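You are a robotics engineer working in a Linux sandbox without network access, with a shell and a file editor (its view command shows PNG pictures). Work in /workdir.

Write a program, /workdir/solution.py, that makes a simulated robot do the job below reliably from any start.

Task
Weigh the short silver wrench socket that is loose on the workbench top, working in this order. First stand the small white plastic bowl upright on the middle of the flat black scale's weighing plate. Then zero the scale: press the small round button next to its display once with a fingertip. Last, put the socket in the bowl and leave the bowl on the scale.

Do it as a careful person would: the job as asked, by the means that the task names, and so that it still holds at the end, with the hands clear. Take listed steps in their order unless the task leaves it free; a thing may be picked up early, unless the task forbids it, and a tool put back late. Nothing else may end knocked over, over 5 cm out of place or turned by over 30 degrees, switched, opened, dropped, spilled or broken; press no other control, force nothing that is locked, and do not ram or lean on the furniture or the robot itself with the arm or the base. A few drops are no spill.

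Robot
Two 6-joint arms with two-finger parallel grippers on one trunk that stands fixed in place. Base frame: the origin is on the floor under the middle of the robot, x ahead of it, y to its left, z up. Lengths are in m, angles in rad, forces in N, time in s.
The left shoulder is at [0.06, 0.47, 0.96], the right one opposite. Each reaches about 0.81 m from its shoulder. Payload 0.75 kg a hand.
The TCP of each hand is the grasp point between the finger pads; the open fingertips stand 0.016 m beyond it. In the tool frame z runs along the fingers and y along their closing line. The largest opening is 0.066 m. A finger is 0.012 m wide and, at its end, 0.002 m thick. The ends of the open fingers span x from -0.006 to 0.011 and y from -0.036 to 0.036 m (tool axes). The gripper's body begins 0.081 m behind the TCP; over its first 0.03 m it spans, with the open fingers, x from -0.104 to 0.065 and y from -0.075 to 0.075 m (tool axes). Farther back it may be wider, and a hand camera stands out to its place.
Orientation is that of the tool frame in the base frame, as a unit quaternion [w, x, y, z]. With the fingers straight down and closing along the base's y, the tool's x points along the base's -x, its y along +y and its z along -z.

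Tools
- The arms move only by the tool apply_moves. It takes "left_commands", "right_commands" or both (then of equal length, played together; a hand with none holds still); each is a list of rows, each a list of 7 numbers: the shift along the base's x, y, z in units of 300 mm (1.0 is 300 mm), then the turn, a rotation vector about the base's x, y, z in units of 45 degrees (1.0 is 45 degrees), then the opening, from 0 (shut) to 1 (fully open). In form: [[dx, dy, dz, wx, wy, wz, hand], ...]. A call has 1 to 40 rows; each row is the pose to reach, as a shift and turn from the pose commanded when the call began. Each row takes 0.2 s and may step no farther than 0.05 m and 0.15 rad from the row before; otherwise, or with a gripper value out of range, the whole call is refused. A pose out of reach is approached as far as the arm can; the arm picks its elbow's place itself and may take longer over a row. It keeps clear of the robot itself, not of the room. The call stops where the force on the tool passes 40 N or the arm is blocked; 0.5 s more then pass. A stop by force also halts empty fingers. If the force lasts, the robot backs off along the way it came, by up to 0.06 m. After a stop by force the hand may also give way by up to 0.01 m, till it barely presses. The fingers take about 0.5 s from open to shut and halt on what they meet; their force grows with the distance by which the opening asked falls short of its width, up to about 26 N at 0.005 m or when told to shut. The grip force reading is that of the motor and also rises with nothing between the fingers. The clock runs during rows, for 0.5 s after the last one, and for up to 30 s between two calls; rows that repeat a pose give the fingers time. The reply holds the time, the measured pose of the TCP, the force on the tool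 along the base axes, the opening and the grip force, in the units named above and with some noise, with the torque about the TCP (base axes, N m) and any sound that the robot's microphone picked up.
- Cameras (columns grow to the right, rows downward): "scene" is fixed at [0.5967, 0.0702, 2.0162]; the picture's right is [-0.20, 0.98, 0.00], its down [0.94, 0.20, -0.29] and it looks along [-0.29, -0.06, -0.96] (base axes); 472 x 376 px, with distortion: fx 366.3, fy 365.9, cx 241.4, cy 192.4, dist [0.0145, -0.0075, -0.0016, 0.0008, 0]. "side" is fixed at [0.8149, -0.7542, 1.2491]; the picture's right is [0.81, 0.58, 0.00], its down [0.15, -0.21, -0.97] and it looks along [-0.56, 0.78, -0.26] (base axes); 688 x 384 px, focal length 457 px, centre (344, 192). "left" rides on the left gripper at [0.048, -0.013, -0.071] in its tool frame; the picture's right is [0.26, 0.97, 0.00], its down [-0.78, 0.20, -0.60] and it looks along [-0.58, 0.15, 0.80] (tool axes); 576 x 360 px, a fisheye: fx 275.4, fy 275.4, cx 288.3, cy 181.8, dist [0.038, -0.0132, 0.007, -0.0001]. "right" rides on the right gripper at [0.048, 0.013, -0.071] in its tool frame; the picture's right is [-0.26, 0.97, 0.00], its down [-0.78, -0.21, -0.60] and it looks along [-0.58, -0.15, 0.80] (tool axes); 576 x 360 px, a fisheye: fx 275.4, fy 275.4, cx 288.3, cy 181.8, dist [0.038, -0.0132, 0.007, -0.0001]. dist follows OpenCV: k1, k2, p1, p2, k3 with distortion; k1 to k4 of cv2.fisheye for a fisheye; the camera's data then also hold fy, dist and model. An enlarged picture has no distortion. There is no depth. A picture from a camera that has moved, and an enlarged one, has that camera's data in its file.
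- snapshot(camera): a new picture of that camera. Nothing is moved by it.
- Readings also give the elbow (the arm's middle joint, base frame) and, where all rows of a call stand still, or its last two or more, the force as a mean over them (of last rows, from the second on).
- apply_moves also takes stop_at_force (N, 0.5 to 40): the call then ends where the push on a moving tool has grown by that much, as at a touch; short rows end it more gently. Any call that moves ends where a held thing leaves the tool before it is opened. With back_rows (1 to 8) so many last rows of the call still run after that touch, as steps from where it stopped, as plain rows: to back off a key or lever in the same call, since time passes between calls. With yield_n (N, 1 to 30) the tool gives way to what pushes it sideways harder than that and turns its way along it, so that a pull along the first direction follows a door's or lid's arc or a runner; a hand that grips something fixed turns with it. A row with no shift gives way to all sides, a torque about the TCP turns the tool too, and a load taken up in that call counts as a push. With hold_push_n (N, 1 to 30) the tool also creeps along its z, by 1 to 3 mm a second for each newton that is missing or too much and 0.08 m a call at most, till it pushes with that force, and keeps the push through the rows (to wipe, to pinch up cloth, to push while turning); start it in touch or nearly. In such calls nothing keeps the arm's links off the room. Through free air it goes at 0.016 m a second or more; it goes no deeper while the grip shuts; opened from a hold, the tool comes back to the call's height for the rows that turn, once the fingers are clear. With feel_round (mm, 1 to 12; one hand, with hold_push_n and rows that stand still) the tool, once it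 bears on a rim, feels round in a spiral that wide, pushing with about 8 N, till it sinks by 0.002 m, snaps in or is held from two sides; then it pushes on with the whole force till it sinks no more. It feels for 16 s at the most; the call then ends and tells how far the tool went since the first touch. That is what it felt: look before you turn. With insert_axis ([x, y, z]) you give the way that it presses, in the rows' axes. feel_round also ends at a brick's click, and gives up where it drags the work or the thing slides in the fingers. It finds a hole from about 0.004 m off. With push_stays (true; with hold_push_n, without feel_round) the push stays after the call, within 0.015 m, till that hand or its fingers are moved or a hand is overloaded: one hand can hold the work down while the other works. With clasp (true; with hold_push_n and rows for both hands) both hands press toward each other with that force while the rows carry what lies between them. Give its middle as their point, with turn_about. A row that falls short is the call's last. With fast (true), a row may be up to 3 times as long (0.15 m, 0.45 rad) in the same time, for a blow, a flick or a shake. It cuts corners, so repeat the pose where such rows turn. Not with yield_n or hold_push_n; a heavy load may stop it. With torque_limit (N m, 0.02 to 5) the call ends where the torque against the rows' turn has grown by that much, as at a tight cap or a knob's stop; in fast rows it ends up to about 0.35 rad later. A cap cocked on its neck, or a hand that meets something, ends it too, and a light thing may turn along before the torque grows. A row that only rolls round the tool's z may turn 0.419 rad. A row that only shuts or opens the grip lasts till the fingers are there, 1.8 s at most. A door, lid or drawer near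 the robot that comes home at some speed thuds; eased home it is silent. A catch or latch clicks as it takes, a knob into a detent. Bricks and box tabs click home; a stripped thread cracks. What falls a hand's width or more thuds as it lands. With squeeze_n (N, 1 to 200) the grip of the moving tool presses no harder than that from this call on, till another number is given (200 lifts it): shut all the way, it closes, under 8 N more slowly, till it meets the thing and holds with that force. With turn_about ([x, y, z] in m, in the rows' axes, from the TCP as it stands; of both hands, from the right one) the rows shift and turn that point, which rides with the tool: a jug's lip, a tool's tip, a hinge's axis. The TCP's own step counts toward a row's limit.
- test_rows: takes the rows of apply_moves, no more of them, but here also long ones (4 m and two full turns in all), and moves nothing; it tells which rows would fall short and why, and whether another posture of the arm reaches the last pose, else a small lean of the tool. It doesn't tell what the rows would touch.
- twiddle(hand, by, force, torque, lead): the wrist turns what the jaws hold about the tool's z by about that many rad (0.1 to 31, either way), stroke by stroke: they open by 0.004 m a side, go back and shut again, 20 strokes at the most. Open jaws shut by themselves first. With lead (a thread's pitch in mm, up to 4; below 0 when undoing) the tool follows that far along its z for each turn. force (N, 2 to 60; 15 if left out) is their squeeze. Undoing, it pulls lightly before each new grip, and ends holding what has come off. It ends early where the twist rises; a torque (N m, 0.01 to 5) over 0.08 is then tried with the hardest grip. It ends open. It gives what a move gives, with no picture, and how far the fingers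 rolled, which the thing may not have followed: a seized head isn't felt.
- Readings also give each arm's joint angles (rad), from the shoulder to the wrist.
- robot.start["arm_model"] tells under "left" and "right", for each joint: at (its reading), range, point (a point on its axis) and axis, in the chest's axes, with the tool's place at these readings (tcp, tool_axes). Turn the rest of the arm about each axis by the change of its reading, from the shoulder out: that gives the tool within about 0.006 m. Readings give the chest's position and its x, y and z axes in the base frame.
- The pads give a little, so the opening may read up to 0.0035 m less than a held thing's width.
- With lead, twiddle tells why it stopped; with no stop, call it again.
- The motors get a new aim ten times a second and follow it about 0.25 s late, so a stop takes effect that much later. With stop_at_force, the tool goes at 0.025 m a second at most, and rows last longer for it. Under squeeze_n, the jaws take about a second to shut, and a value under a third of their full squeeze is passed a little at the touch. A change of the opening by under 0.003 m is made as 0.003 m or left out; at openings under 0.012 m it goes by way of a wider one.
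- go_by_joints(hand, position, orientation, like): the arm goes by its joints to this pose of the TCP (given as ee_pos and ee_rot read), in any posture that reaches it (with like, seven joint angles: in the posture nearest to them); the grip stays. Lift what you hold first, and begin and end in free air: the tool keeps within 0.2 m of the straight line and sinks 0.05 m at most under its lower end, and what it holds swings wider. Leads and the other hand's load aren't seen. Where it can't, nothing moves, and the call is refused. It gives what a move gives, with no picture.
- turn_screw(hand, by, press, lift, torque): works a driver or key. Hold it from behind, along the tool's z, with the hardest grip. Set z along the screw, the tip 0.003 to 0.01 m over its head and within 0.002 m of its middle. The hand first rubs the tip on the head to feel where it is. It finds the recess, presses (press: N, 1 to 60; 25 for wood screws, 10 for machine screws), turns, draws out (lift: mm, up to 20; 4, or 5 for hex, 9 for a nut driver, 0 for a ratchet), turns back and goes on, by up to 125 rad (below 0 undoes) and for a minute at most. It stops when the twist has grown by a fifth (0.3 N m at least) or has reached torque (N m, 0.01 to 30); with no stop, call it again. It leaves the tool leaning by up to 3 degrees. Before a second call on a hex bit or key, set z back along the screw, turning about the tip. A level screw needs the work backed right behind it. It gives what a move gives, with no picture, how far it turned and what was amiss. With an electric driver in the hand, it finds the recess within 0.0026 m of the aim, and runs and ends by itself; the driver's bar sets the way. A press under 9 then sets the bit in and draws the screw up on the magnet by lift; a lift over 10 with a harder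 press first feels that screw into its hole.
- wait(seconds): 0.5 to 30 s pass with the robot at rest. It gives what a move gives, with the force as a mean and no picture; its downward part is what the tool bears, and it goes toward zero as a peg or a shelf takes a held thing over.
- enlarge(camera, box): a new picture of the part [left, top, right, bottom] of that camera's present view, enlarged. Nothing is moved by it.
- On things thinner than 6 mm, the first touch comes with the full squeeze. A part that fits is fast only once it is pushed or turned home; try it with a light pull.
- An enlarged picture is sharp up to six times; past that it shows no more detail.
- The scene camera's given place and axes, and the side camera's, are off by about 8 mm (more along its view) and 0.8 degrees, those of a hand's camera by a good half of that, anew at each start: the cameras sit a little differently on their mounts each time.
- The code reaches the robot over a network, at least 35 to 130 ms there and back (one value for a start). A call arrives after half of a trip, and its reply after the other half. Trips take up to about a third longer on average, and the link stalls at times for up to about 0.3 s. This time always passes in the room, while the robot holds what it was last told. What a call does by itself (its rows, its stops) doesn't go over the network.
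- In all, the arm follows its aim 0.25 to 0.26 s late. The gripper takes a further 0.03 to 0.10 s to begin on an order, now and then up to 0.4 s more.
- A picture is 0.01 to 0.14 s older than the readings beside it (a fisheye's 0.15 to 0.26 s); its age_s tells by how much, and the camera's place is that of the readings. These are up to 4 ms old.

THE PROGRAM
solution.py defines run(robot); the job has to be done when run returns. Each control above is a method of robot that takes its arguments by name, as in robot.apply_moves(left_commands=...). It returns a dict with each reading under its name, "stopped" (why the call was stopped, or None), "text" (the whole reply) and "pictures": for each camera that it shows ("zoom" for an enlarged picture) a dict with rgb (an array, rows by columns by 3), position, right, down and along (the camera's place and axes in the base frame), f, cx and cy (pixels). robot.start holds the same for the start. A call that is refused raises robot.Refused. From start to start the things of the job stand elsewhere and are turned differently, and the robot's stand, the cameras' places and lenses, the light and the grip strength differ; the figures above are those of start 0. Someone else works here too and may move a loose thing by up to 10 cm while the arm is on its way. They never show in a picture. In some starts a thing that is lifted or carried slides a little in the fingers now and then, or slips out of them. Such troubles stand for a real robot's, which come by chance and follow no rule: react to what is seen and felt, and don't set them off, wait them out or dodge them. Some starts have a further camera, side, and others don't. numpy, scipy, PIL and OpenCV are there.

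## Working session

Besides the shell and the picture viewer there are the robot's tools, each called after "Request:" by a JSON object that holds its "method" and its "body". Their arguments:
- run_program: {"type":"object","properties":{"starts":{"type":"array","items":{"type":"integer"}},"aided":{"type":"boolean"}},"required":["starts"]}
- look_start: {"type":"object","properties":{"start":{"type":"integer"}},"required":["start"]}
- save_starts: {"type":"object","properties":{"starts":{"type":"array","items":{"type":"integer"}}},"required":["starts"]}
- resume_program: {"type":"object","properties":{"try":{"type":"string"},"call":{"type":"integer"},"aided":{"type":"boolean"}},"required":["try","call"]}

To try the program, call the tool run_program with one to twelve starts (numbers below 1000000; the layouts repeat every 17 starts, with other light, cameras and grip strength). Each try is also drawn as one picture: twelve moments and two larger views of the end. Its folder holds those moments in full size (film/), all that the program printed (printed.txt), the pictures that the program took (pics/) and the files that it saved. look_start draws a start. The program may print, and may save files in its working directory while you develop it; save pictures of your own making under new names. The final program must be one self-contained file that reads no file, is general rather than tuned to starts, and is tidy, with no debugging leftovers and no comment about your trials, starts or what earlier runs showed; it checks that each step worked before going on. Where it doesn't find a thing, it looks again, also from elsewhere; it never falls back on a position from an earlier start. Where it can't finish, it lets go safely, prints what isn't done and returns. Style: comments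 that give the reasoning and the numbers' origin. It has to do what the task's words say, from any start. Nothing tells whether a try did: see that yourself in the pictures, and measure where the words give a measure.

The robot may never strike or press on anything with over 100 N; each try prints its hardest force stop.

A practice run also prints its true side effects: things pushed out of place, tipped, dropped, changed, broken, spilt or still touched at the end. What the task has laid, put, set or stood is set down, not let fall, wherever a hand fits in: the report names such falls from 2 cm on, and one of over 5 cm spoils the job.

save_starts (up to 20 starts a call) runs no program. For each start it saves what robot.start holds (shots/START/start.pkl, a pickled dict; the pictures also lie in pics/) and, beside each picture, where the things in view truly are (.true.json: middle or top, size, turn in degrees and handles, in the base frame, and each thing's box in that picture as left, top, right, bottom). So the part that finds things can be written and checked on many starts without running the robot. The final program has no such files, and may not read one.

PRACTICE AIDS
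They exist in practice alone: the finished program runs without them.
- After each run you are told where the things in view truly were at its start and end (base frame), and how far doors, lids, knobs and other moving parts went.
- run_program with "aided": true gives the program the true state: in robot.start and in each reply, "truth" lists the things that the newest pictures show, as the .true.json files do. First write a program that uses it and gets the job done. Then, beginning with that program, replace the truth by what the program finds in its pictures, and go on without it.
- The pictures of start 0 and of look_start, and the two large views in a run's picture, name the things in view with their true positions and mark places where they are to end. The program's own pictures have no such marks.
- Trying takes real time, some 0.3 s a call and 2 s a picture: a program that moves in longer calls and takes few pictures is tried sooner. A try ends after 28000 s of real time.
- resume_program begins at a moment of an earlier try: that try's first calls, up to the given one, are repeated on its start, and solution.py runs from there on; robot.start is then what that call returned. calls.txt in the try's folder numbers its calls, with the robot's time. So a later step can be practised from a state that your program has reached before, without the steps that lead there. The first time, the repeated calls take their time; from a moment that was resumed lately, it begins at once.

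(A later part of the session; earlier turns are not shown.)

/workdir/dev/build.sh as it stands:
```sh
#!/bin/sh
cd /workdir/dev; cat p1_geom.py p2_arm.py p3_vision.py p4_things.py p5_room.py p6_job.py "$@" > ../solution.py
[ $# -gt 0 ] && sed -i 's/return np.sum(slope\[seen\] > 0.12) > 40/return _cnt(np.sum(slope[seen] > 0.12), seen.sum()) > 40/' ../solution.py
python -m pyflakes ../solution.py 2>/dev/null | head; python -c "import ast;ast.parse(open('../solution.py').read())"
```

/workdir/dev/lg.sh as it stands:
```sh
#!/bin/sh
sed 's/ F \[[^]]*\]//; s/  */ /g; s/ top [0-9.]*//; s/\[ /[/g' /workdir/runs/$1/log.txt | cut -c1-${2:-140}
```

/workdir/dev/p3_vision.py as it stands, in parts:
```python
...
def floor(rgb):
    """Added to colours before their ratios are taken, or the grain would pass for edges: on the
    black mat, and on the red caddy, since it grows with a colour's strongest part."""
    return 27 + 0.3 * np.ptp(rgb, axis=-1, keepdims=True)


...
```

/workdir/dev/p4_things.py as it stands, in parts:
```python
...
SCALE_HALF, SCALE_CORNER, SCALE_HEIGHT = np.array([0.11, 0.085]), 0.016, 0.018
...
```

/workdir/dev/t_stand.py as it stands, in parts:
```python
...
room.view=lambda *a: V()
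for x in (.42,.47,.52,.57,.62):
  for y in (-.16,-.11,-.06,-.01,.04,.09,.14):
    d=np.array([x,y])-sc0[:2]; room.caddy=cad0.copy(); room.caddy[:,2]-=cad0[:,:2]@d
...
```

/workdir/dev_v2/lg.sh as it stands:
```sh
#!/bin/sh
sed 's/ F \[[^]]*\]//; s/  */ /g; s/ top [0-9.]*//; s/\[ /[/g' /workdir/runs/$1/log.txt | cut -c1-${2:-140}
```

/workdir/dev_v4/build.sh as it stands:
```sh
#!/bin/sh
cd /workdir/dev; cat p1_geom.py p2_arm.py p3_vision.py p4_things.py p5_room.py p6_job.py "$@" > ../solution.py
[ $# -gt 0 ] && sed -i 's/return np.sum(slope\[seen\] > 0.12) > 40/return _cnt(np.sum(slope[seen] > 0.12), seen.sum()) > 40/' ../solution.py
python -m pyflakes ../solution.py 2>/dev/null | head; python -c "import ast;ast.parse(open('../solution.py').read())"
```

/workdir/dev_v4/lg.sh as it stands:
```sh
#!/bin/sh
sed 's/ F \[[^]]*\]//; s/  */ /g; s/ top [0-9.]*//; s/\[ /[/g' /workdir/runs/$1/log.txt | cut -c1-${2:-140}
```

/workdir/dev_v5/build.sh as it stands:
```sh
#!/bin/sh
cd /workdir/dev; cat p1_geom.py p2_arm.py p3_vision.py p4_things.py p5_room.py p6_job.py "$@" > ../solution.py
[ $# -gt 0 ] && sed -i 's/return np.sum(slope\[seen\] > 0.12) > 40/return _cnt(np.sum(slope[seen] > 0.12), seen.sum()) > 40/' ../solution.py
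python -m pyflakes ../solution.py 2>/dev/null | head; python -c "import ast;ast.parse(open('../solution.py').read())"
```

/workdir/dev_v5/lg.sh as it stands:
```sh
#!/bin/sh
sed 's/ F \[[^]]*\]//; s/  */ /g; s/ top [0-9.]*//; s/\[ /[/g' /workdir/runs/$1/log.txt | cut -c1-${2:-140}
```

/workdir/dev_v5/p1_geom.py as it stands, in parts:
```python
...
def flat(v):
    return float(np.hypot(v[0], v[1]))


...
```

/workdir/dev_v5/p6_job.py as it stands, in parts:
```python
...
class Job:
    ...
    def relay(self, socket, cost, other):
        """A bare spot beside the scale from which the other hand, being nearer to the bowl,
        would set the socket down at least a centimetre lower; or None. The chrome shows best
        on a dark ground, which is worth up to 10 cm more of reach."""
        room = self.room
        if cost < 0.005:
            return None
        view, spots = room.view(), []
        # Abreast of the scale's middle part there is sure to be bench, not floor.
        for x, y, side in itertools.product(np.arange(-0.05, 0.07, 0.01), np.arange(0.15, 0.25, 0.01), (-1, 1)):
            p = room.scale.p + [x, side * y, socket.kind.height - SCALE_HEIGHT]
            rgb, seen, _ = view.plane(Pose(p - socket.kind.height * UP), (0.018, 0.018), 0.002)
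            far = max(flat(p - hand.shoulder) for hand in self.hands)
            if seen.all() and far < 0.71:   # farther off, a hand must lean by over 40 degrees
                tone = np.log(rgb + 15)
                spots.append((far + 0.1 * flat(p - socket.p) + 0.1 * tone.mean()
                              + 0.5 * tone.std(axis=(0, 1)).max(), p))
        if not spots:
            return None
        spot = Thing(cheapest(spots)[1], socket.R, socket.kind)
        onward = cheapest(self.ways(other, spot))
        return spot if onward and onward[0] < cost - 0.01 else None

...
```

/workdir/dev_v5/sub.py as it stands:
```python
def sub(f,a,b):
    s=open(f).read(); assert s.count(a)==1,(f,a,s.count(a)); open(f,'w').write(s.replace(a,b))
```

```bash
cd /workdir/dev; python - <<'E'
from sub import sub
sub('p6_job.py','''        # Abreast of the scale's middle part there is sure to be bench, not floor.
        for x, y, side in itertools.product(np.arange(-0.05, 0.07, 0.01), np.arange(0.15, 0.25, 0.01), (-1, 1)):
            p = room.scale.p + [x, side * y, socket.kind.height - SCALE_HEIGHT]
''','''        # Abreast of the scale there is bench, not floor; toward the robot its edge may be near.
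        for x, y, side in itertools.product(np.linspace(-0.09, 0.06, 16), np.linspace(0.15, 0.24, 10), (-1, 1)):
            p = room.scale.p + [x, side * y, socket.kind.height - SCALE_HEIGHT]
''')
sub('p6_job.py','''            if seen.all() and far < 0.71:   # farther off, a hand must lean by over 40 degrees
                tone = np.log(rgb + 15)
                spots.append((far + 0.1 * flat(p - socket.p) + 0.1 * tone.mean()
''','''            if seen.all() and far < 0.72:   # farther off, a hand must lean by over 45 degrees
                tone = np.log(rgb + 15)
                spots.append((far + 4 * max(0.0, -0.05 - x) + 0.1 * flat(p - socket.p) + 0.1 * tone.mean()
''')
E
./build.sh; sed -i 's/for x in (.42,.47,.52,.57,.62):/for x in (.47,.52,.57):/; s/for y in (-.16,-.11,-.06,-.01,.04,.09,.14):/for y in (-.01,.04,.09):/' t_stand.py; python t_stand.py
```

```text
0.47 -0.01 [('l', 0), ('l', 0), 'r', ('r', 2, None), ('r', 2, None)]
0.47 0.04 [('l', 0), ('l', 0), 'r', ('r', 19, -1), ('r', 19, -1)]
0.47 0.09 [('l', 0), ('l', 0), 'l', ('l', -4, None), ('r', 32, -4)]
0.52 -0.01 [('l', 0), ('l', 0), 'r', ('r', 19, None), ('r', 19, None)]
0.52 0.04 [('l', 0), ('l', 0), 'r', ('r', 30, 9), ('r', 31, 9)]
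0.52 0.09 [('l', 0), ('l', 0), 'l', ('l', 0, None), ('r', 94, 0)]
0.57 -0.01 [('l', 0), ('l', 0), 'r', ('r', 31, None), ('r', 32, None)]
0.57 0.04 [('l', 0), ('l', 0), 'r', ('r', 94, 27), ('r', 94, 27)]
0.57 0.09 [('l', 0), ('l', 0), 'l', ('r', 94, 10), ('r', 94, 10)]
```

```bash
cd /workdir/dev; ./build.sh dbg.py
```

```text
(no output)
```

Request:
{"method": "run_program", "body": {"starts": [75,76,77,78,79,80,81,82,83,84,85,86], "aided": true}}

```text
start 75: the program ran to its end; ended at 117 s after 84 calls; force stops 0; side effects: none; picture: runs/027_start75/film.png
truly, at the start (base frame, m): plastic bowl middle [0.54, 0.066, 0.938], turned 167.0 degrees; parts scale pan top [0.538, -0.11, 0.918], turned -90.0 degrees; parts scale tare button middle [0.434, -0.165, 0.919], slid to -0.0 (shut 0.0, open 0.002); socket middle [0.602, -0.416, 0.92], turned -126.0 degrees; parts scale middle [0.52, -0.11, 0.909], turned -90.0 degrees; woodworking vise jaw middle [0.325, -0.37, 0.835], slid to 0.0 (shut -0.12, open 0.044); green mat middle [0.565, -0.41, 0.904], turned -90.0 degrees
truly, at the end (base frame, m): plastic bowl middle [0.535, -0.108, 0.956], turned 161.0 degrees; parts scale pan top [0.538, -0.11, 0.918], turned -90.0 degrees; parts scale tare button middle [0.434, -0.165, 0.919], slid to -0.0 (shut 0.0, open 0.002); socket middle [0.548, -0.1, 0.936], turned -93.0 degrees; woodworking vise jaw middle [0.325, -0.37, 0.835], slid to 0.0 (shut -0.12, open 0.044); pliers jaw middle [0.523, -0.623, 0.908], turned to 0.0 degrees (shut 0.0, open 28.0); green mat middle [0.565, -0.41, 0.904], turned -90.0 degrees; combination pliers middle [0.525, -0.643, 0.908], turned -8.0 degrees; woodworking vise handle middle [0.272, -0.374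, 0.741], turned to 0.0 degrees (shut 0.0, open 360.0)
truly, parts that move: parts scale tare button slides from 0 (shut) to 2 (open) mm: -0 at the start, -0 to 2 on the way, -0 at the end; woodworking vise jaw slides from -120 (shut) to 44 (open) mm: 0 at the start, 0 to 0 on the way, 0 at the end; pliers jaw turns from 0 (shut) to 28 (open) degrees: 0 at the start, 0 to 0 on the way, 0 at the end; woodworking vise handle turns from 0 (shut) to 360 (open) degrees: 0 at the start, 0 to 0 on the way, 0 at the end; right top bench drawer slides from 0 (shut) to 451 (open) mm: 0 at the start, 0 to 0 on the way, 0 at the end
Done: the socket is in the bowl, on the scale that was zeroed with that bowl.

start 76: the program ran to its end; ended at 143 s after 99 calls; force stops 0; side effects: none; picture: runs/027_start76/film.png
truly, at the start (base frame, m): plastic bowl middle [0.453, 0.124, 0.938], turned 26.0 degrees; parts scale pan top [0.538, -0.06, 0.918], turned -90.0 degrees; parts scale tare button middle [0.434, -0.115, 0.919], slid to -0.0 (shut 0.0, open 0.002); socket middle [0.588, -0.306, 0.92], turned 120.0 degrees; woodworking vise jaw middle [0.325, -0.32, 0.835], slid to 0.0 (shut -0.12, open 0.044); parts scale middle [0.52, -0.06, 0.909], turned -90.0 degrees; green mat middle [0.565, -0.36, 0.904], turned -90.0 degrees; woodworking vise handle middle [0.272, -0.324, 0.741], turned to 0.0 degrees (shut 0.0, open 360.0)
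truly, at the end (base frame, m): plastic bowl middle [0.536, -0.06, 0.956], turned 14.0 degrees; parts scale pan top [0.538, -0.06, 0.918], turned -90.0 degrees; parts scale tare button middle [0.434, -0.115, 0.919], slid to -0.0 (shut 0.0, open 0.002); socket middle [0.547, -0.053, 0.936], turned 144.0 degrees; woodworking vise jaw middle [0.325, -0.32, 0.835], slid to 0.0 (shut -0.12, open 0.044); pliers jaw middle [0.523, -0.573, 0.908], turned to 0.0 degrees (shut 0.0, open 28.0); combination pliers middle [0.525, -0.593, 0.908], turned -8.0 degrees; green mat middle [0.565, -0.36, 0.904], turned -90.0 degrees; woodworking vise handle middle [0.272, -0.324, 0.741], turned to 0.0 degrees (shut 0.0, open 360.0)
truly, parts that move: parts scale tare button slides from 0 (shut) to 2 (open) mm: -0 at the start, -0 to 2 on the way, -0 at the end; woodworking vise jaw slides from -120 (shut) to 44 (open) mm: 0 at the start, 0 to 0 on the way, 0 at the end; woodworking vise handle turns from 0 (shut) to 360 (open) degrees: 0 at the start, 0 to 0 on the way, 0 at the end; pliers jaw turns from 0 (shut) to 28 (open) degrees: 0 at the start, 0 to 0 on the way, 0 at the end; right top bench drawer slides from 0 (shut) to 451 (open) mm: 0 at the start, 0 to 0 on the way, 0 at the end
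Trouble: the bowl is not where it was.
Done: the socket is in the bowl, on the scale that was zeroed with that bowl.

start 77: the program ran to its end; ended at 148 s after 104 calls; force stops 0; side effects: none; picture: runs/027_start77/film.png
truly, at the start (base frame, m): plastic bowl middle [0.442, 0.288, 0.938], turned 174.0 degrees; parts scale pan top [0.488, 0.09, 0.918], turned -90.0 degrees; parts scale tare button middle [0.384, 0.035, 0.919], slid to -0.0 (shut 0.0, open 0.002); socket middle [0.552, -0.254, 0.92], turned -53.0 degrees; parts scale middle [0.47, 0.09, 0.909], turned -90.0 degrees; woodworking vise jaw middle [0.275, -0.17, 0.835], slid to 0.0 (shut -0.12, open 0.044); green mat middle [0.515, -0.21, 0.904], turned -90.0 degrees; woodworking vise handle middle [0.222, -0.174, 0.741], turned to 0.0 degrees (shut 0.0, open 360.0)
truly, at the end (base frame, m): plastic bowl middle [0.482, 0.088, 0.956], turned 166.0 degrees; parts scale pan top [0.488, 0.09, 0.918], turned -90.0 degrees; parts scale tare button middle [0.384, 0.035, 0.919], slid to -0.0 (shut 0.0, open 0.002); socket middle [0.492, 0.078, 0.936], turned -12.0 degrees; combination pliers middle [0.475, -0.443, 0.908], turned -8.0 degrees; pliers jaw middle [0.473, -0.423, 0.908], turned to 0.0 degrees (shut 0.0, open 28.0); woodworking vise jaw middle [0.275, -0.17, 0.835], slid to 0.0 (shut -0.12, open 0.044); green mat middle [0.515, -0.21, 0.904], turned -90.0 degrees
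truly, parts that move: parts scale tare button slides from 0 (shut) to 2 (open) mm: -0 at the start, -0 to 2 on the way, -0 at the end; woodworking vise jaw slides from -120 (shut) to 44 (open) mm: 0 at the start, 0 to 0 on the way, 0 at the end; woodworking vise handle turns from 0 (shut) to 360 (open) degrees: 0 at the start, 0 to 0 on the way, 0 at the end; pliers jaw turns from 0 (shut) to 28 (open) degrees: 0 at the start, 0 to 0 on the way, 0 at the end; right top bench drawer slides from 0 (shut) to 451 (open) mm: 0 at the start, 0 to 0 on the way, 0 at the end
Trouble: the left arm was stopped in row 14 (left hand): the held thing left the tool.
Done: the socket is in the bowl, on the scale that was zeroed with that bowl.

start 78: the program ran to its end; ended at 147 s after 108 calls; force stops 0; side effects: none; picture: runs/027_start78/film.png
truly, at the start (base frame, m): plastic bowl middle [0.427, 0.261, 0.938], turned -90.0 degrees; parts scale pan top [0.488, 0.09, 0.918], turned -90.0 degrees; parts scale tare button middle [0.384, 0.035, 0.919], slid to -0.0 (shut 0.0, open 0.002); socket middle [0.558, -0.171, 0.92], turned -149.0 degrees; combination pliers middle [0.475, -0.443, 0.908], turned -8.0 degrees; pliers jaw middle [0.473, -0.423, 0.908], turned to 0.0 degrees (shut 0.0, open 28.0); parts scale middle [0.47, 0.09, 0.909], turned -90.0 degrees; green mat middle [0.515, -0.21, 0.904], turned -90.0 degrees; sandpaper sheet middle [0.612, -0.627, 0.903], its own corners [[0.482, -0.541, 0.903], [0.622, -0.783, 0.903], [0.743, -0.713, 0.903], [0.603, -0.471, 0.903]], 100% lying open; wooden lath middle [0.63, -0.61, 0.913], turned -78.0 degrees; woodworking vise jaw middle [0.275, -0.17, 0.835], slid to 0.0 (shut -0.12, open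 0.044)
truly, at the end (base frame, m): plastic bowl middle [0.486, 0.087, 0.956], turned -107.0 degrees; parts scale pan top [0.488, 0.09, 0.918], turned -90.0 degrees; parts scale tare button middle [0.384, 0.035, 0.919], slid to -0.0 (shut 0.0, open 0.002); socket middle [0.495, 0.079, 0.936], turned -118.0 degrees; pliers jaw middle [0.473, -0.423, 0.908], turned to 0.0 degrees (shut 0.0, open 28.0); combination pliers middle [0.475, -0.443, 0.908], turned -8.0 degrees; woodworking vise jaw middle [0.275, -0.17, 0.835], slid to 0.0 (shut -0.12, open 0.044); green mat middle [0.515, -0.21, 0.904], turned -90.0 degrees
truly, parts that move: parts scale tare button slides from 0 (shut) to 2 (open) mm: -0 at the start, -0 to 2 on the way, -0 at the end; pliers jaw turns from 0 (shut) to 28 (open) degrees: 0 at the start, 0 to 0 on the way, 0 at the end; woodworking vise jaw slides from -120 (shut) to 44 (open) mm: 0 at the start, 0 to 0 on the way, 0 at the end; woodworking vise handle turns from 0 (shut) to 360 (open) degrees: 0 at the start, 0 to 0 on the way, 0 at the end
Done: the socket is in the bowl, on the scale that was zeroed with that bowl.

start 79: the program ran to its end; ended at 135 s after 94 calls; force stops 0; side effects: none; picture: runs/027_start79/film.png
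truly, at the start (base frame, m): plastic bowl middle [0.558, 0.128, 0.938], turned -112.0 degrees; parts scale pan top [0.538, -0.06, 0.918], turned -90.0 degrees; parts scale tare button middle [0.434, -0.115, 0.919], slid to -0.0 (shut 0.0, open 0.002); socket middle [0.505, -0.253, 0.92], turned -63.0 degrees; parts scale middle [0.52, -0.06, 0.909], turned -90.0 degrees; woodworking vise jaw middle [0.325, -0.32, 0.835], slid to 0.0 (shut -0.12, open 0.044)
truly, at the end (base frame, m): plastic bowl middle [0.538, -0.061, 0.956], turned -119.0 degrees; parts scale pan top [0.538, -0.06, 0.918], turned -90.0 degrees; parts scale tare button middle [0.434, -0.115, 0.919], slid to -0.0 (shut 0.0, open 0.002); socket middle [0.556, -0.048, 0.936], turned -48.0 degrees; woodworking vise jaw middle [0.325, -0.32, 0.835], slid to 0.0 (shut -0.12, open 0.044); pliers jaw middle [0.523, -0.573, 0.908], turned to 0.0 degrees (shut 0.0, open 28.0); combination pliers middle [0.525, -0.593, 0.908], turned -8.0 degrees; green mat middle [0.565, -0.36, 0.904], turned -90.0 degrees; woodworking vise handle middle [0.272, -0.324, 0.741], turned to 0.0 degrees (shut 0.0, open 360.0)
truly, parts that move: parts scale tare button slides from 0 (shut) to 2 (open) mm: -0 at the start, -0 to 2 on the way, -0 at the end; woodworking vise jaw slides from -120 (shut) to 44 (open) mm: 0 at the start, 0 to 0 on the way, 0 at the end; pliers jaw turns from 0 (shut) to 28 (open) degrees: 0 at the start, 0 to 0 on the way, 0 at the end; woodworking vise handle turns from 0 (shut) to 360 (open) degrees: 0 at the start, 0 to 0 on the way, 0 at the end; right top bench drawer slides from 0 (shut) to 451 (open) mm: 0 at the start, 0 to 0 on the way, 0 at the end
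Trouble: the bowl is not where it was.
Done: the socket is in the bowl, on the scale that was zeroed with that bowl.

start 80: the program ran to its end; ended at 162 s after 116 calls; force stops 0; side effects: none; picture: runs/027_start80/film.png
truly, at the start (base frame, m): plastic bowl middle [0.565, 0.082, 0.938], turned -174.0 degrees; parts scale pan top [0.538, -0.11, 0.918], turned -90.0 degrees; parts scale tare button middle [0.434, -0.165, 0.919], slid to -0.0 (shut 0.0, open 0.002); socket middle [0.632, -0.428, 0.92], turned -134.0 degrees; parts scale middle [0.52, -0.11, 0.909], turned -90.0 degrees; woodworking vise jaw middle [0.325, -0.37, 0.835], slid to 0.0 (shut -0.12, open 0.044); green mat middle [0.565, -0.41, 0.904], turned -90.0 degrees
truly, at the end (base frame, m): plastic bowl middle [0.538, -0.108, 0.956], turned 168.0 degrees; parts scale pan top [0.538, -0.11, 0.918], turned -90.0 degrees; parts scale tare button middle [0.434, -0.165, 0.919], slid to -0.0 (shut 0.0, open 0.002); socket middle [0.548, -0.1, 0.936], turned -100.0 degrees; woodworking vise jaw middle [0.325, -0.37, 0.835], slid to 0.0 (shut -0.12, open 0.044); pliers jaw middle [0.523, -0.623, 0.908], turned to 0.0 degrees (shut 0.0, open 28.0); green mat middle [0.565, -0.41, 0.904], turned -90.0 degrees; combination pliers middle [0.525, -0.643, 0.908], turned -8.0 degrees; woodworking vise handle middle [0.272, -0.374, 0.741], turned to 0.0 degrees (shut 0.0, open 360.0)
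truly, parts that move: parts scale tare button slides from 0 (shut) to 2 (open) mm: -0 at the start, -0 to 2 on the way, -0 at the end; woodworking vise jaw slides from -120 (shut) to 44 (open) mm: 0 at the start, 0 to 0 on the way, 0 at the end; pliers jaw turns from 0 (shut) to 28 (open) degrees: 0 at the start, 0 to 0 on the way, 0 at the end; woodworking vise handle turns from 0 (shut) to 360 (open) degrees: 0 at the start, 0 to 0 on the way, 0 at the end; right top bench drawer slides from 0 (shut) to 451 (open) mm: 0 at the start, 0 to 0 on the way, 0 at the end
Trouble: no hand can carry the bowl to the plate.
Done: the socket is in the bowl, on the scale that was zeroed with that bowl.

start 81: the program ran to its end; ended at 119 s after 92 calls; force stops 0; side effects: none; picture: runs/027_start81/film.png
truly, at the start (base frame, m): plastic bowl middle [0.546, 0.167, 0.938], turned -89.0 degrees; parts scale pan top [0.538, -0.01, 0.918], turned -90.0 degrees; parts scale tare button middle [0.434, -0.065, 0.919], slid to -0.0 (shut 0.0, open 0.002); socket middle [0.532, -0.201, 0.92], turned 145.0 degrees; parts scale middle [0.52, -0.01, 0.909], turned -90.0 degrees; woodworking vise jaw middle [0.325, -0.27, 0.835], slid to 0.0 (shut -0.12, open 0.044); green mat middle [0.565, -0.31, 0.904], turned -90.0 degrees
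truly, at the end (base frame, m): plastic bowl middle [0.532, -0.008, 0.956], turned -90.0 degrees; parts scale pan top [0.538, -0.01, 0.918], turned -90.0 degrees; parts scale tare button middle [0.434, -0.065, 0.919], slid to -0.0 (shut 0.0, open 0.002); socket middle [0.55, 0.009, 0.936], turned 161.0 degrees; pliers jaw middle [0.523, -0.523, 0.908], turned to 0.0 degrees (shut 0.0, open 28.0); combination pliers middle [0.525, -0.543, 0.908], turned -8.0 degrees; woodworking vise jaw middle [0.325, -0.27, 0.835], slid to 0.0 (shut -0.12, open 0.044); green mat middle [0.565, -0.31, 0.904], turned -90.0 degrees
truly, parts that move: parts scale tare button slides from 0 (shut) to 2 (open) mm: -0 at the start, -0 to 2 on the way, -0 at the end; woodworking vise jaw slides from -120 (shut) to 44 (open) mm: 0 at the start, 0 to 0 on the way, 0 at the end; pliers jaw turns from 0 (shut) to 28 (open) degrees: 0 at the start, 0 to 0 on the way, 0 at the end; right top bench drawer slides from 0 (shut) to 451 (open) mm: 0 at the start, 0 to 0 on the way, 0 at the end; woodworking vise handle turns from 0 (shut) to 360 (open) degrees: 0 at the start, 0 to 0 on the way, 0 at the end
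Done: the socket is in the bowl, on the scale that was zeroed with that bowl.

start 82: the program ran to its end; ended at 155 s after 107 calls; force stops 0; side effects: none; picture: runs/027_start82/film.png
truly, at the start (base frame, m): plastic bowl middle [0.485, 0.262, 0.938], turned 177.0 degrees; parts scale pan top [0.488, 0.09, 0.918], turned -90.0 degrees; parts scale tare button middle [0.384, 0.035, 0.919], slid to -0.0 (shut 0.0, open 0.002); socket middle [0.441, -0.161, 0.92], turned -47.0 degrees; combination pliers middle [0.475, -0.443, 0.908], turned -8.0 degrees; pliers jaw middle [0.473, -0.423, 0.908], turned to 0.0 degrees (shut 0.0, open 28.0); parts scale middle [0.47, 0.09, 0.909], turned -90.0 degrees; green mat middle [0.515, -0.21, 0.904], turned -90.0 degrees; sandpaper sheet middle [0.612, -0.627, 0.903], its own corners [[0.482, -0.541, 0.903], [0.622, -0.783, 0.903], [0.743, -0.713, 0.903], [0.603, -0.471, 0.903]], 100% lying open; wooden lath middle [0.63, -0.61, 0.913], turned -78.0 degrees; woodworking vise jaw middle [0.275, -0.17, 0.835], slid to 0.0 (shut -0.12, open 0.044)
truly, at the end (base frame, m): plastic bowl middle [0.489, 0.089, 0.956], turned 167.0 degrees; parts scale pan top [0.488, 0.09, 0.918], turned -90.0 degrees; parts scale tare button middle [0.384, 0.035, 0.919], slid to -0.0 (shut 0.0, open 0.002); socket middle [0.501, 0.08, 0.936], turned -146.0 degrees; combination pliers middle [0.475, -0.443, 0.908], turned -8.0 degrees; pliers jaw middle [0.473, -0.423, 0.908], turned to 0.0 degrees (shut 0.0, open 28.0); woodworking vise jaw middle [0.275, -0.17, 0.835], slid to 0.0 (shut -0.12, open 0.044); green mat middle [0.515, -0.21, 0.904], turned -90.0 degrees
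truly, parts that move: parts scale tare button slides from 0 (shut) to 2 (open) mm: -0 at the start, -0 to 2 on the way, -0 at the end; pliers jaw turns from 0 (shut) to 28 (open) degrees: 0 at the start, 0 to 0 on the way, 0 at the end; woodworking vise jaw slides from -120 (shut) to 44 (open) mm: 0 at the start, 0 to 0 on the way, 0 at the end; right top bench drawer slides from 0 (shut) to 451 (open) mm: 0 at the start, 0 to 0 on the way, 0 at the end; woodworking vise handle turns from 0 (shut) to 360 (open) degrees: 0 at the start, 0 to 0 on the way, 0 at the end
Done: the socket is in the bowl, on the scale that was zeroed with that bowl.

start 83: the program ran to its end; ended at 215 s after 159 calls; force stops 0; side effects: none; picture: runs/027_start83/film.png
truly, at the start (base frame, m): plastic bowl middle [0.396, 0.276, 0.938], turned -20.0 degrees; parts scale pan top [0.488, 0.09, 0.918], turned -90.0 degrees; parts scale tare button middle [0.384, 0.035, 0.919], slid to -0.0 (shut 0.0, open 0.002); socket middle [0.507, -0.205, 0.92], turned -168.0 degrees; combination pliers middle [0.475, -0.443, 0.908], turned -8.0 degrees; pliers jaw middle [0.473, -0.423, 0.908], turned to 0.0 degrees (shut 0.0, open 28.0); parts scale middle [0.47, 0.09, 0.909], turned -90.0 degrees; green mat middle [0.515, -0.21, 0.904], turned -90.0 degrees; sandpaper sheet middle [0.612, -0.627, 0.903], its own corners [[0.482, -0.541, 0.903], [0.622, -0.783, 0.903], [0.743, -0.713, 0.903], [0.603, -0.471, 0.903]], 100% lying open; wooden lath middle [0.63, -0.61, 0.913], turned -78.0 degrees; woodworking vise jaw middle [0.275, -0.17, 0.835], slid to 0.0 (shut -0.12, open 0.044)
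truly, at the end (base frame, m): plastic bowl middle [0.488, 0.089, 0.956], turned -42.0 degrees; parts scale pan top [0.488, 0.09, 0.918], turned -90.0 degrees; parts scale tare button middle [0.384, 0.035, 0.919], slid to -0.0 (shut 0.0, open 0.002); socket middle [0.493, 0.086, 0.936], turned 147.0 degrees; combination pliers middle [0.475, -0.443, 0.908], turned -8.0 degrees; pliers jaw middle [0.473, -0.423, 0.908], turned to 0.0 degrees (shut 0.0, open 28.0); woodworking vise jaw middle [0.275, -0.17, 0.835], slid to 0.0 (shut -0.12, open 0.044); green mat middle [0.515, -0.21, 0.904], turned -90.0 degrees
truly, parts that move: parts scale tare button slides from 0 (shut) to 2 (open) mm: -0 at the start, -0 to 2 on the way, -0 at the end; pliers jaw turns from 0 (shut) to 28 (open) degrees: 0 at the start, 0 to 0 on the way, 0 at the end; woodworking vise jaw slides from -120 (shut) to 44 (open) mm: 0 at the start, 0 to 0 on the way, 0 at the end; right top bench drawer slides from 0 (shut) to 451 (open) mm: 0 at the start, 0 to 0 on the way, 0 at the end; woodworking vise handle turns from 0 (shut) to 360 (open) degrees: 0 at the start, 0 to 0 on the way, 0 at the end
Trouble: the bowl is not where it was.
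Trouble: the right arm was stopped in row 7 (right hand): the held thing left the tool.
Trouble: the right arm was stopped in row 7 (right hand): the held thing left the tool.
Done: the socket is in the bowl, on the scale that was zeroed with that bowl.

start 84: the program ran to its end; ended at 110 s after 83 calls; force stops 0; side effects: socket was let fall 2 cm into its place; picture: runs/027_start84/film.png
truly, at the start (base frame, m): plastic bowl middle [0.54, 0.166, 0.938], turned -84.0 degrees; parts scale pan top [0.588, -0.01, 0.918], turned -90.0 degrees; parts scale tare button middle [0.484, -0.065, 0.919], slid to -0.0 (shut 0.0, open 0.002); socket middle [0.576, -0.328, 0.92], turned -111.0 degrees; woodworking vise jaw middle [0.375, -0.27, 0.835], slid to 0.0 (shut -0.12, open 0.044); parts scale middle [0.57, -0.01, 0.909], turned -90.0 degrees
truly, at the end (base frame, m): plastic bowl middle [0.577, -0.007, 0.956], turned -87.0 degrees; parts scale pan top [0.588, -0.01, 0.918], turned -90.0 degrees; parts scale tare button middle [0.484, -0.065, 0.919], slid to -0.0 (shut 0.0, open 0.002); socket middle [0.594, 0.005, 0.936], turned -83.0 degrees; woodworking vise jaw middle [0.375, -0.27, 0.835], slid to 0.0 (shut -0.12, open 0.044); pliers jaw middle [0.573, -0.523, 0.908], turned to 0.0 degrees (shut 0.0, open 28.0); combination pliers middle [0.575, -0.543, 0.908], turned -8.0 degrees
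truly, parts that move: parts scale tare button slides from 0 (shut) to 2 (open) mm: -0 at the start, -0 to 2 on the way, -0 at the end; woodworking vise jaw slides from -120 (shut) to 44 (open) mm: 0 at the start, 0 to 0 on the way, 0 at the end; pliers jaw turns from 0 (shut) to 28 (open) degrees: 0 at the start, 0 to 0 on the way, 0 at the end; right top bench drawer slides from 0 (shut) to 451 (open) mm: 0 at the start, 0 to 0 on the way, 0 at the end; woodworking vise handle turns from 0 (shut) to 360 (open) degrees: 0 at the start, 0 to 0 on the way, 0 at the end
Done: the socket is in the bowl, on the scale that was zeroed with that bowl.

start 85: the program ran to its end; ended at 110 s after 82 calls; force stops 0; side effects: none; picture: runs/027_start85/film.png
truly, at the start (base frame, m): plastic bowl middle [0.417, 0.069, 0.938], turned -72.0 degrees; parts scale pan top [0.488, -0.11, 0.918], turned -90.0 degrees; parts scale tare button middle [0.384, -0.165, 0.919], slid to -0.0 (shut 0.0, open 0.002); socket middle [0.533, -0.36, 0.92], turned 90.0 degrees; parts scale middle [0.47, -0.11, 0.909], turned -90.0 degrees; woodworking vise jaw middle [0.275, -0.37, 0.835], slid to 0.0 (shut -0.12, open 0.044); green mat middle [0.515, -0.41, 0.904], turned -90.0 degrees; ball-peen hammer middle [0.568, 0.425, 0.913], turned -6.0 degrees
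truly, at the end (base frame, m): plastic bowl middle [0.49, -0.107, 0.956], turned -97.0 degrees; parts scale pan top [0.488, -0.11, 0.918], turned -90.0 degrees; parts scale tare button middle [0.384, -0.165, 0.919], slid to -0.0 (shut 0.0, open 0.002); socket middle [0.501, -0.1, 0.936], turned 118.0 degrees; woodworking vise jaw middle [0.275, -0.37, 0.835], slid to 0.0 (shut -0.12, open 0.044); pliers jaw middle [0.473, -0.623, 0.908], turned to 0.0 degrees (shut 0.0, open 28.0); green mat middle [0.515, -0.41, 0.904], turned -90.0 degrees; combination pliers middle [0.475, -0.643, 0.908], turned -8.0 degrees; woodworking vise handle middle [0.222, -0.374, 0.741], turned to 0.0 degrees (shut 0.0, open 360.0)
truly, parts that move: parts scale tare button slides from 0 (shut) to 2 (open) mm: -0 at the start, -0 to 2 on the way, -0 at the end; woodworking vise jaw slides from -120 (shut) to 44 (open) mm: 0 at the start, 0 to 0 on the way, 0 at the end; pliers jaw turns from 0 (shut) to 28 (open) degrees: 0 at the start, 0 to 0 on the way, 0 at the end; woodworking vise handle turns from 0 (shut) to 360 (open) degrees: 0 at the start, 0 to 0 on the way, 0 at the end
Done: the socket is in the bowl, on the scale that was zeroed with that bowl.

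start 86: the program ran to its end; ended at 124 s after 91 calls; force stops 0; side effects: none; picture: runs/027_start86/film.png
truly, at the start (base frame, m): plastic bowl middle [0.431, 0.132, 0.938], turned 100.0 degrees; parts scale pan top [0.488, -0.06, 0.918], turned -90.0 degrees; parts scale tare button middle [0.384, -0.115, 0.919], slid to -0.0 (shut 0.0, open 0.002); socket middle [0.532, -0.309, 0.92], turned 131.0 degrees; parts scale middle [0.47, -0.06, 0.909], turned -90.0 degrees; woodworking vise jaw middle [0.275, -0.32, 0.835], slid to 0.0 (shut -0.12, open 0.044); green mat middle [0.515, -0.36, 0.904], turned -90.0 degrees; ball-peen hammer middle [0.568, 0.475, 0.913], turned -6.0 degrees
truly, at the end (base frame, m): plastic bowl middle [0.488, -0.061, 0.956], turned 81.0 degrees; parts scale pan top [0.488, -0.06, 0.918], turned -90.0 degrees; parts scale tare button middle [0.384, -0.115, 0.919], slid to -0.0 (shut 0.0, open 0.002); socket middle [0.502, -0.045, 0.936], turned 158.0 degrees; pliers jaw middle [0.473, -0.573, 0.908], turned to 0.0 degrees (shut 0.0, open 28.0); combination pliers middle [0.475, -0.593, 0.908], turned -8.0 degrees; woodworking vise jaw middle [0.275, -0.32, 0.835], slid to 0.0 (shut -0.12, open 0.044); green mat middle [0.515, -0.36, 0.904], turned -90.0 degrees; woodworking vise handle middle [0.222, -0.324, 0.741], turned to 0.0 degrees (shut 0.0, open 360.0)
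truly, parts that move: parts scale tare button slides from 0 (shut) to 2 (open) mm: -0 at the start, -0 to 2 on the way, -0 at the end; woodworking vise jaw slides from -120 (shut) to 44 (open) mm: 0 at the start, 0 to 0 on the way, 0 at the end; pliers jaw turns from 0 (shut) to 28 (open) degrees: 0 at the start, 0 to 0 on the way, 0 at the end; woodworking vise handle turns from 0 (shut) to 360 (open) degrees: 0 at the start, 0 to 0 on the way, 0 at the end; right top bench drawer slides from 0 (shut) to 451 (open) mm: 0 at the start, 0 to 0 on the way, 0 at the end
Trouble: the bowl has been moved.
Done: the socket is in the bowl, on the scale that was zeroed with that bowl.
```

```bash
cd /workdir/dev; ./lg.sh 027_start80 150 | grep -vE "calib" | head -42; echo; ./lg.sh 027_start77 150 | grep -B8 -A22 "left the tool" | cut -c1-150 | head -44; echo; ./lg.sh 027_start84 150 | grep -E "TRUE plastic|off centre|plan"
```

```text
 1.6 move#1 l to [260.1 469.8 1160.1] lean 0 bend 1.48 err [-1.1 0.6 3.3] w 0.0660
 5.8 move#3 r to [260.1 -470.2 1160.1] lean 0 bend 1.48 err [-1.9 -1.6 6.9] w 0.0660
 6.5 locate#6 scale scene OK seen 1.00 match 0.97 -guess [-1.3 -3.6 -5.7] tilt 1.6 -true [-7.3 -7.6 -5.7] 0
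 6.5 find scale [512.7 -117.6 912.3]
 6.5 caddy 143.81907913135484
 6.5 locate#9 bowl scene OK seen 1.00 match 1.00 -guess [1.2 -0.7 10.6] tilt 0.0 -true [-4.1 -8. 4.9] 0
 6.5 find bowl [559.1 74.4 970.3]
 6.5 locate#10 scale scene OK seen 1.00 match 0.97 -guess [-0. 0.1 0.2] tilt 1.6 -true [-7.3 -7.5 -5.5] 0
 6.5 find scale [512.6 -117.5 912.3]
 6.5 off centre False [28.5 191.9]
 6.5 plan carry the bowl to the plate [2.2955, 'right'] 0.2s
 16.9 move#12 r to [517.2 -17.9 1021.5] lean 43 bend 0.85 err [-0.4 0.1 0.2] w 0.0660
 17.9 locate#14 bowl hand OK seen 0.90 match 0.93 -guess [15. -4.3 2.3] tilt 5.9 -true [9.1 -11.9 -3.4] 0
 17.9 locate#15 bowl scene OK seen 0.94 match 1.00 -guess [1.8 -0.4 10.5] tilt 0.0 -true [-4.1 -8. 4.8] 0
 17.9 moved? bowl False
 17.9 adjust r [-19.4 6.7 -3.4] [-2.8 -5.2 0. ]
 17.9 PRINT Trouble: no hand can carry the bowl to the plate.
 20.8 move#16 r to [496.3 -12.9 1088.1] lean 46 bend 0.59 err [-1.9 0.7 -1.2] w 0.0660
 30.1 move#18 r to [240.7 -463.5 1156.7] lean 6 bend 1.48 err [0.5 0.3 -0.2] w 0.0660
 30.1 locate#19 bowl scene OK seen 1.00 match 1.00 -guess [1.9 -0.4 10.8] tilt 0.0 -true [-4. -8. 5.1] 0
 30.1 find bowl [559.1 74.4 970.3]
 30.1 locate#20 scale scene OK seen 1.00 match 0.97 -guess [0.1 0. 0.3] tilt 1.6 -true [-7.3 -7.5 -5.4] 0
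 30.1 find scale [512.7 -117.5 912.3]
 30.1 off centre False [28.5 191.9]
 30.1 plan carry the bowl to the plate [5.5099, 'left'] 0.1s
 36.0 move#21 l to [466.8 116.4 1021.5] lean 43 bend 1.32 err [-0.6 0.3 0.6] w 0.0660
 37.1 locate#23 bowl hand OK seen 0.81 match 1.00 -guess [-13.1 17.9 3.5] tilt 3.9 -true [-19. 10.4 -2.1] 0
 37.1 locate#24 bowl scene OK seen 0.97 match 0.99 -guess [1.8 -0.4 10.7] tilt 0.0 -true [-4.1 -8. 5. ] 0
 37.1 moved? bowl False
 37.1 adjust l [-8.8 -13. -10.5] [2.3 -3.2 0. ]
 37.1 plan carry the bowl to the plate [3.5739, 'left'] 0.1s
 39.0 move#25 l to [481.7 93.7 992.1] lean 43 bend 1.33 err [-1. 0.4 -1.2] w 0.0550
 40.0 locate#27 bowl hand OK seen 0.57 match 1.00 -guess [-0.1 0.9 1.6] tilt 1.3 -true [-6. -6.7 -4. ] 0
 40.0 adjust l [-8.7 -13.5 -12.8] [1. -3.3 0. ]
 42.5 move#28 l to [496.6 71.1 962.6] lean 43 bend 1.24 err [0.2 0.9 -0.2] w 0.0550
 42.5 settle [0.2 0.9 -0.2]
 44.0 TRUE plastic bowl [567. 88. 942.] by [2. 6. 4.] tilt 4 yaw -167.0
 44.0 grip 0.0 0.0055
 46.0 TRUE plastic bowl [564. 87. 970.] by [-3. -1. 28.] tilt 4 yaw -168.0
 46.0 move#30 l to [496.6 71.1 992.6] lean 43 bend 1.17 err [-1.1 -0.1 -1.6] w 0.0055
 47.0 locate#32 bowl hand OK seen 0.57 match 0.98 -guess [0.8 3.6 1.1] tilt 3.7 -true [-7.2 -10. -7.6] 4
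 50.7 TRUE plastic bowl [516. -81. 984.] by [-49. -168. 13.] tilt 1 yaw -180.0

 21.3 move#18 l to [438.6 362.1 989.3] lean 16 bend 1.52 err [-0.2 0.7 0.7] w 0.0550
 21.3 settle [-0.2 0.7 0.7]
 22.7 TRUE plastic bowl [449. 289. 939.] by [7. 1. 1.] tilt 2 yaw -179.0
 22.7 grip 0.0 0.002
 24.7 TRUE plastic bowl [448. 290. 968.] by [-1. 1. 29.] tilt 2 yaw -178.0
 24.7 move#20 l to [438.6 362.1 1019.3] lean 16 bend 1.45 err [-1. -0.1 -0.3] w 0.0020
 25.8 locate#22 bowl hand OK seen 0.26 match 1.00 -guess [7.5 2.3 1.8] tilt 1.2 -true [-6.9 11.8 16.6] 2
 30.1 TRUE plastic bowl [482. 88. 956.] by [34. -202. -12.] tilt 0 yaw 166.0
 30.1 CALL 23 apply_moves stopped in row 14 (left hand): the held thing left the tool; the commanded pose is now the measured one []
 30.1 PRINT Trouble: the left arm was stopped in row 14 (left hand): the held thing left the tool.
 31.1 grip 0.012 0.0121
 33.9 move#25 l to [456.3 179.2 1104.6] lean 16 bend 0.57 err [-0.7 1.3 13.1] w 0.0121
 38.0 move#26 l to [255.9 480.6 1174.7] lean 0 bend 1.48 err [1. -2.6 1.4] w 0.0659
 38.8 locate#29 bowl scene OK seen 1.00 match 1.00 -guess [5.8 1.6 28.4] tilt 0.3 -true [-7.4 11.1 25.7] 0
 38.8 find bowl [472.6 97.8 1009.3]
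 38.8 locate#30 scale scene OK seen 0.89 match 0.95 -guess [-0. 0.1 0.8] tilt 0.8 -true [-11.6 11.3 16.1] 0
 38.8 find scale [458.3 101.3 933.3]
 38.8 off centre True [-3.6 -3.3]
 38.8 plan reach the button [0.4416, 'left'] 0.1s
 44.7 move#31 l to [373.4 50. 1012.4] lean 10 bend 0.85 err [0.8 0.1 1.3] w 0.0000
 44.7 locate#32 bowl scene OK seen 0.82 match 1.00 -guess [2. 1.4 10.4] tilt 0.3 -true [-7.4 11.2 25.7] 0
 44.7 moved? bowl False
 46.0 locate#34 scale hand OK seen 0.58 match 0.96 -guess [9.2 -1.3 1.7] tilt 1.3 -true [-2.5 10. 16.9] 0
 46.0 locate#35 scale scene OK seen 0.60 match 0.95 -guess [-0. 0. -0.3] tilt 0.8 -true [-11.8 11.3 15. ] 0
 46.0 moved? scale False
 46.0 adjust l [-10.9 11.3 15.4] [-0.9 0.9 1.2]
 48.2 move#36 l to [373.4 50. 977.4] lean 10 bend 0.92 err [0. 0.6 0.3] w 0.0000
 49.3 locate#38 scale hand OK seen 0.55 match 0.96 -guess [1.1 0.1 -0.5] tilt 0.2 -true [-10.7 11.4 14.8] 0
 49.3 adjust l [-12.1 11.4 15.8] [-1.1 0.8 1.1]
 49.3 locate#39 bowl scene OK seen 0.79 match 1.00 -guess [2. 1.4 10.3] tilt 0.3 -true [-7.4 11.1 25.6] 0
 49.3 moved? bowl False
 53.2 move#40 l to [373.4 50. 940.4] lean 10 bend 1.00 err [1.2 -0.1 10.8] w 0.0000

 8.2 off centre False [-46.7 176.5]
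 8.2 plan carry the bowl to the plate [1.6667, 'left'] 0.2s
 15.7 plan carry the bowl to the plate [2.2784, 'left'] 0.1s
 22.8 TRUE plastic bowl [537. 174. 940.] by [-3. 8. 2.] tilt 2 yaw -74.0
 24.7 TRUE plastic bowl [534. 173. 965.] by [-3. -1. 25.] tilt 2 yaw -75.0
 30.0 TRUE plastic bowl [577. -1. 977.] by [43. -174. 11.] tilt 2 yaw -87.0
 33.0 TRUE plastic bowl [573. 0. 962.] by [-4. 1. -16.] tilt 2 yaw -87.0
 35.2 TRUE plastic bowl [579. -5. 957.] by [6. -5. -5.] tilt 1 yaw -86.0
 44.4 off centre True [-7.8 4.8]
 44.4 plan reach the button [0.4259, 'right'] 0.1s
 68.7 off centre True [-7.8 4.7]
 68.7 plan reach the socket [0.0281, 'right', 0.009] 0.5s
 68.7 plan reach the socket [0.0315] 0.0s
 75.9 plan reach the socket [0.0314] 0.0s
 86.2 plan reach into the bowl [0.0325] 0.1s
 93.3 plan reach into the bowl [0.0325] 0.1s
109.1 off centre True [-10.1 3.3]
```

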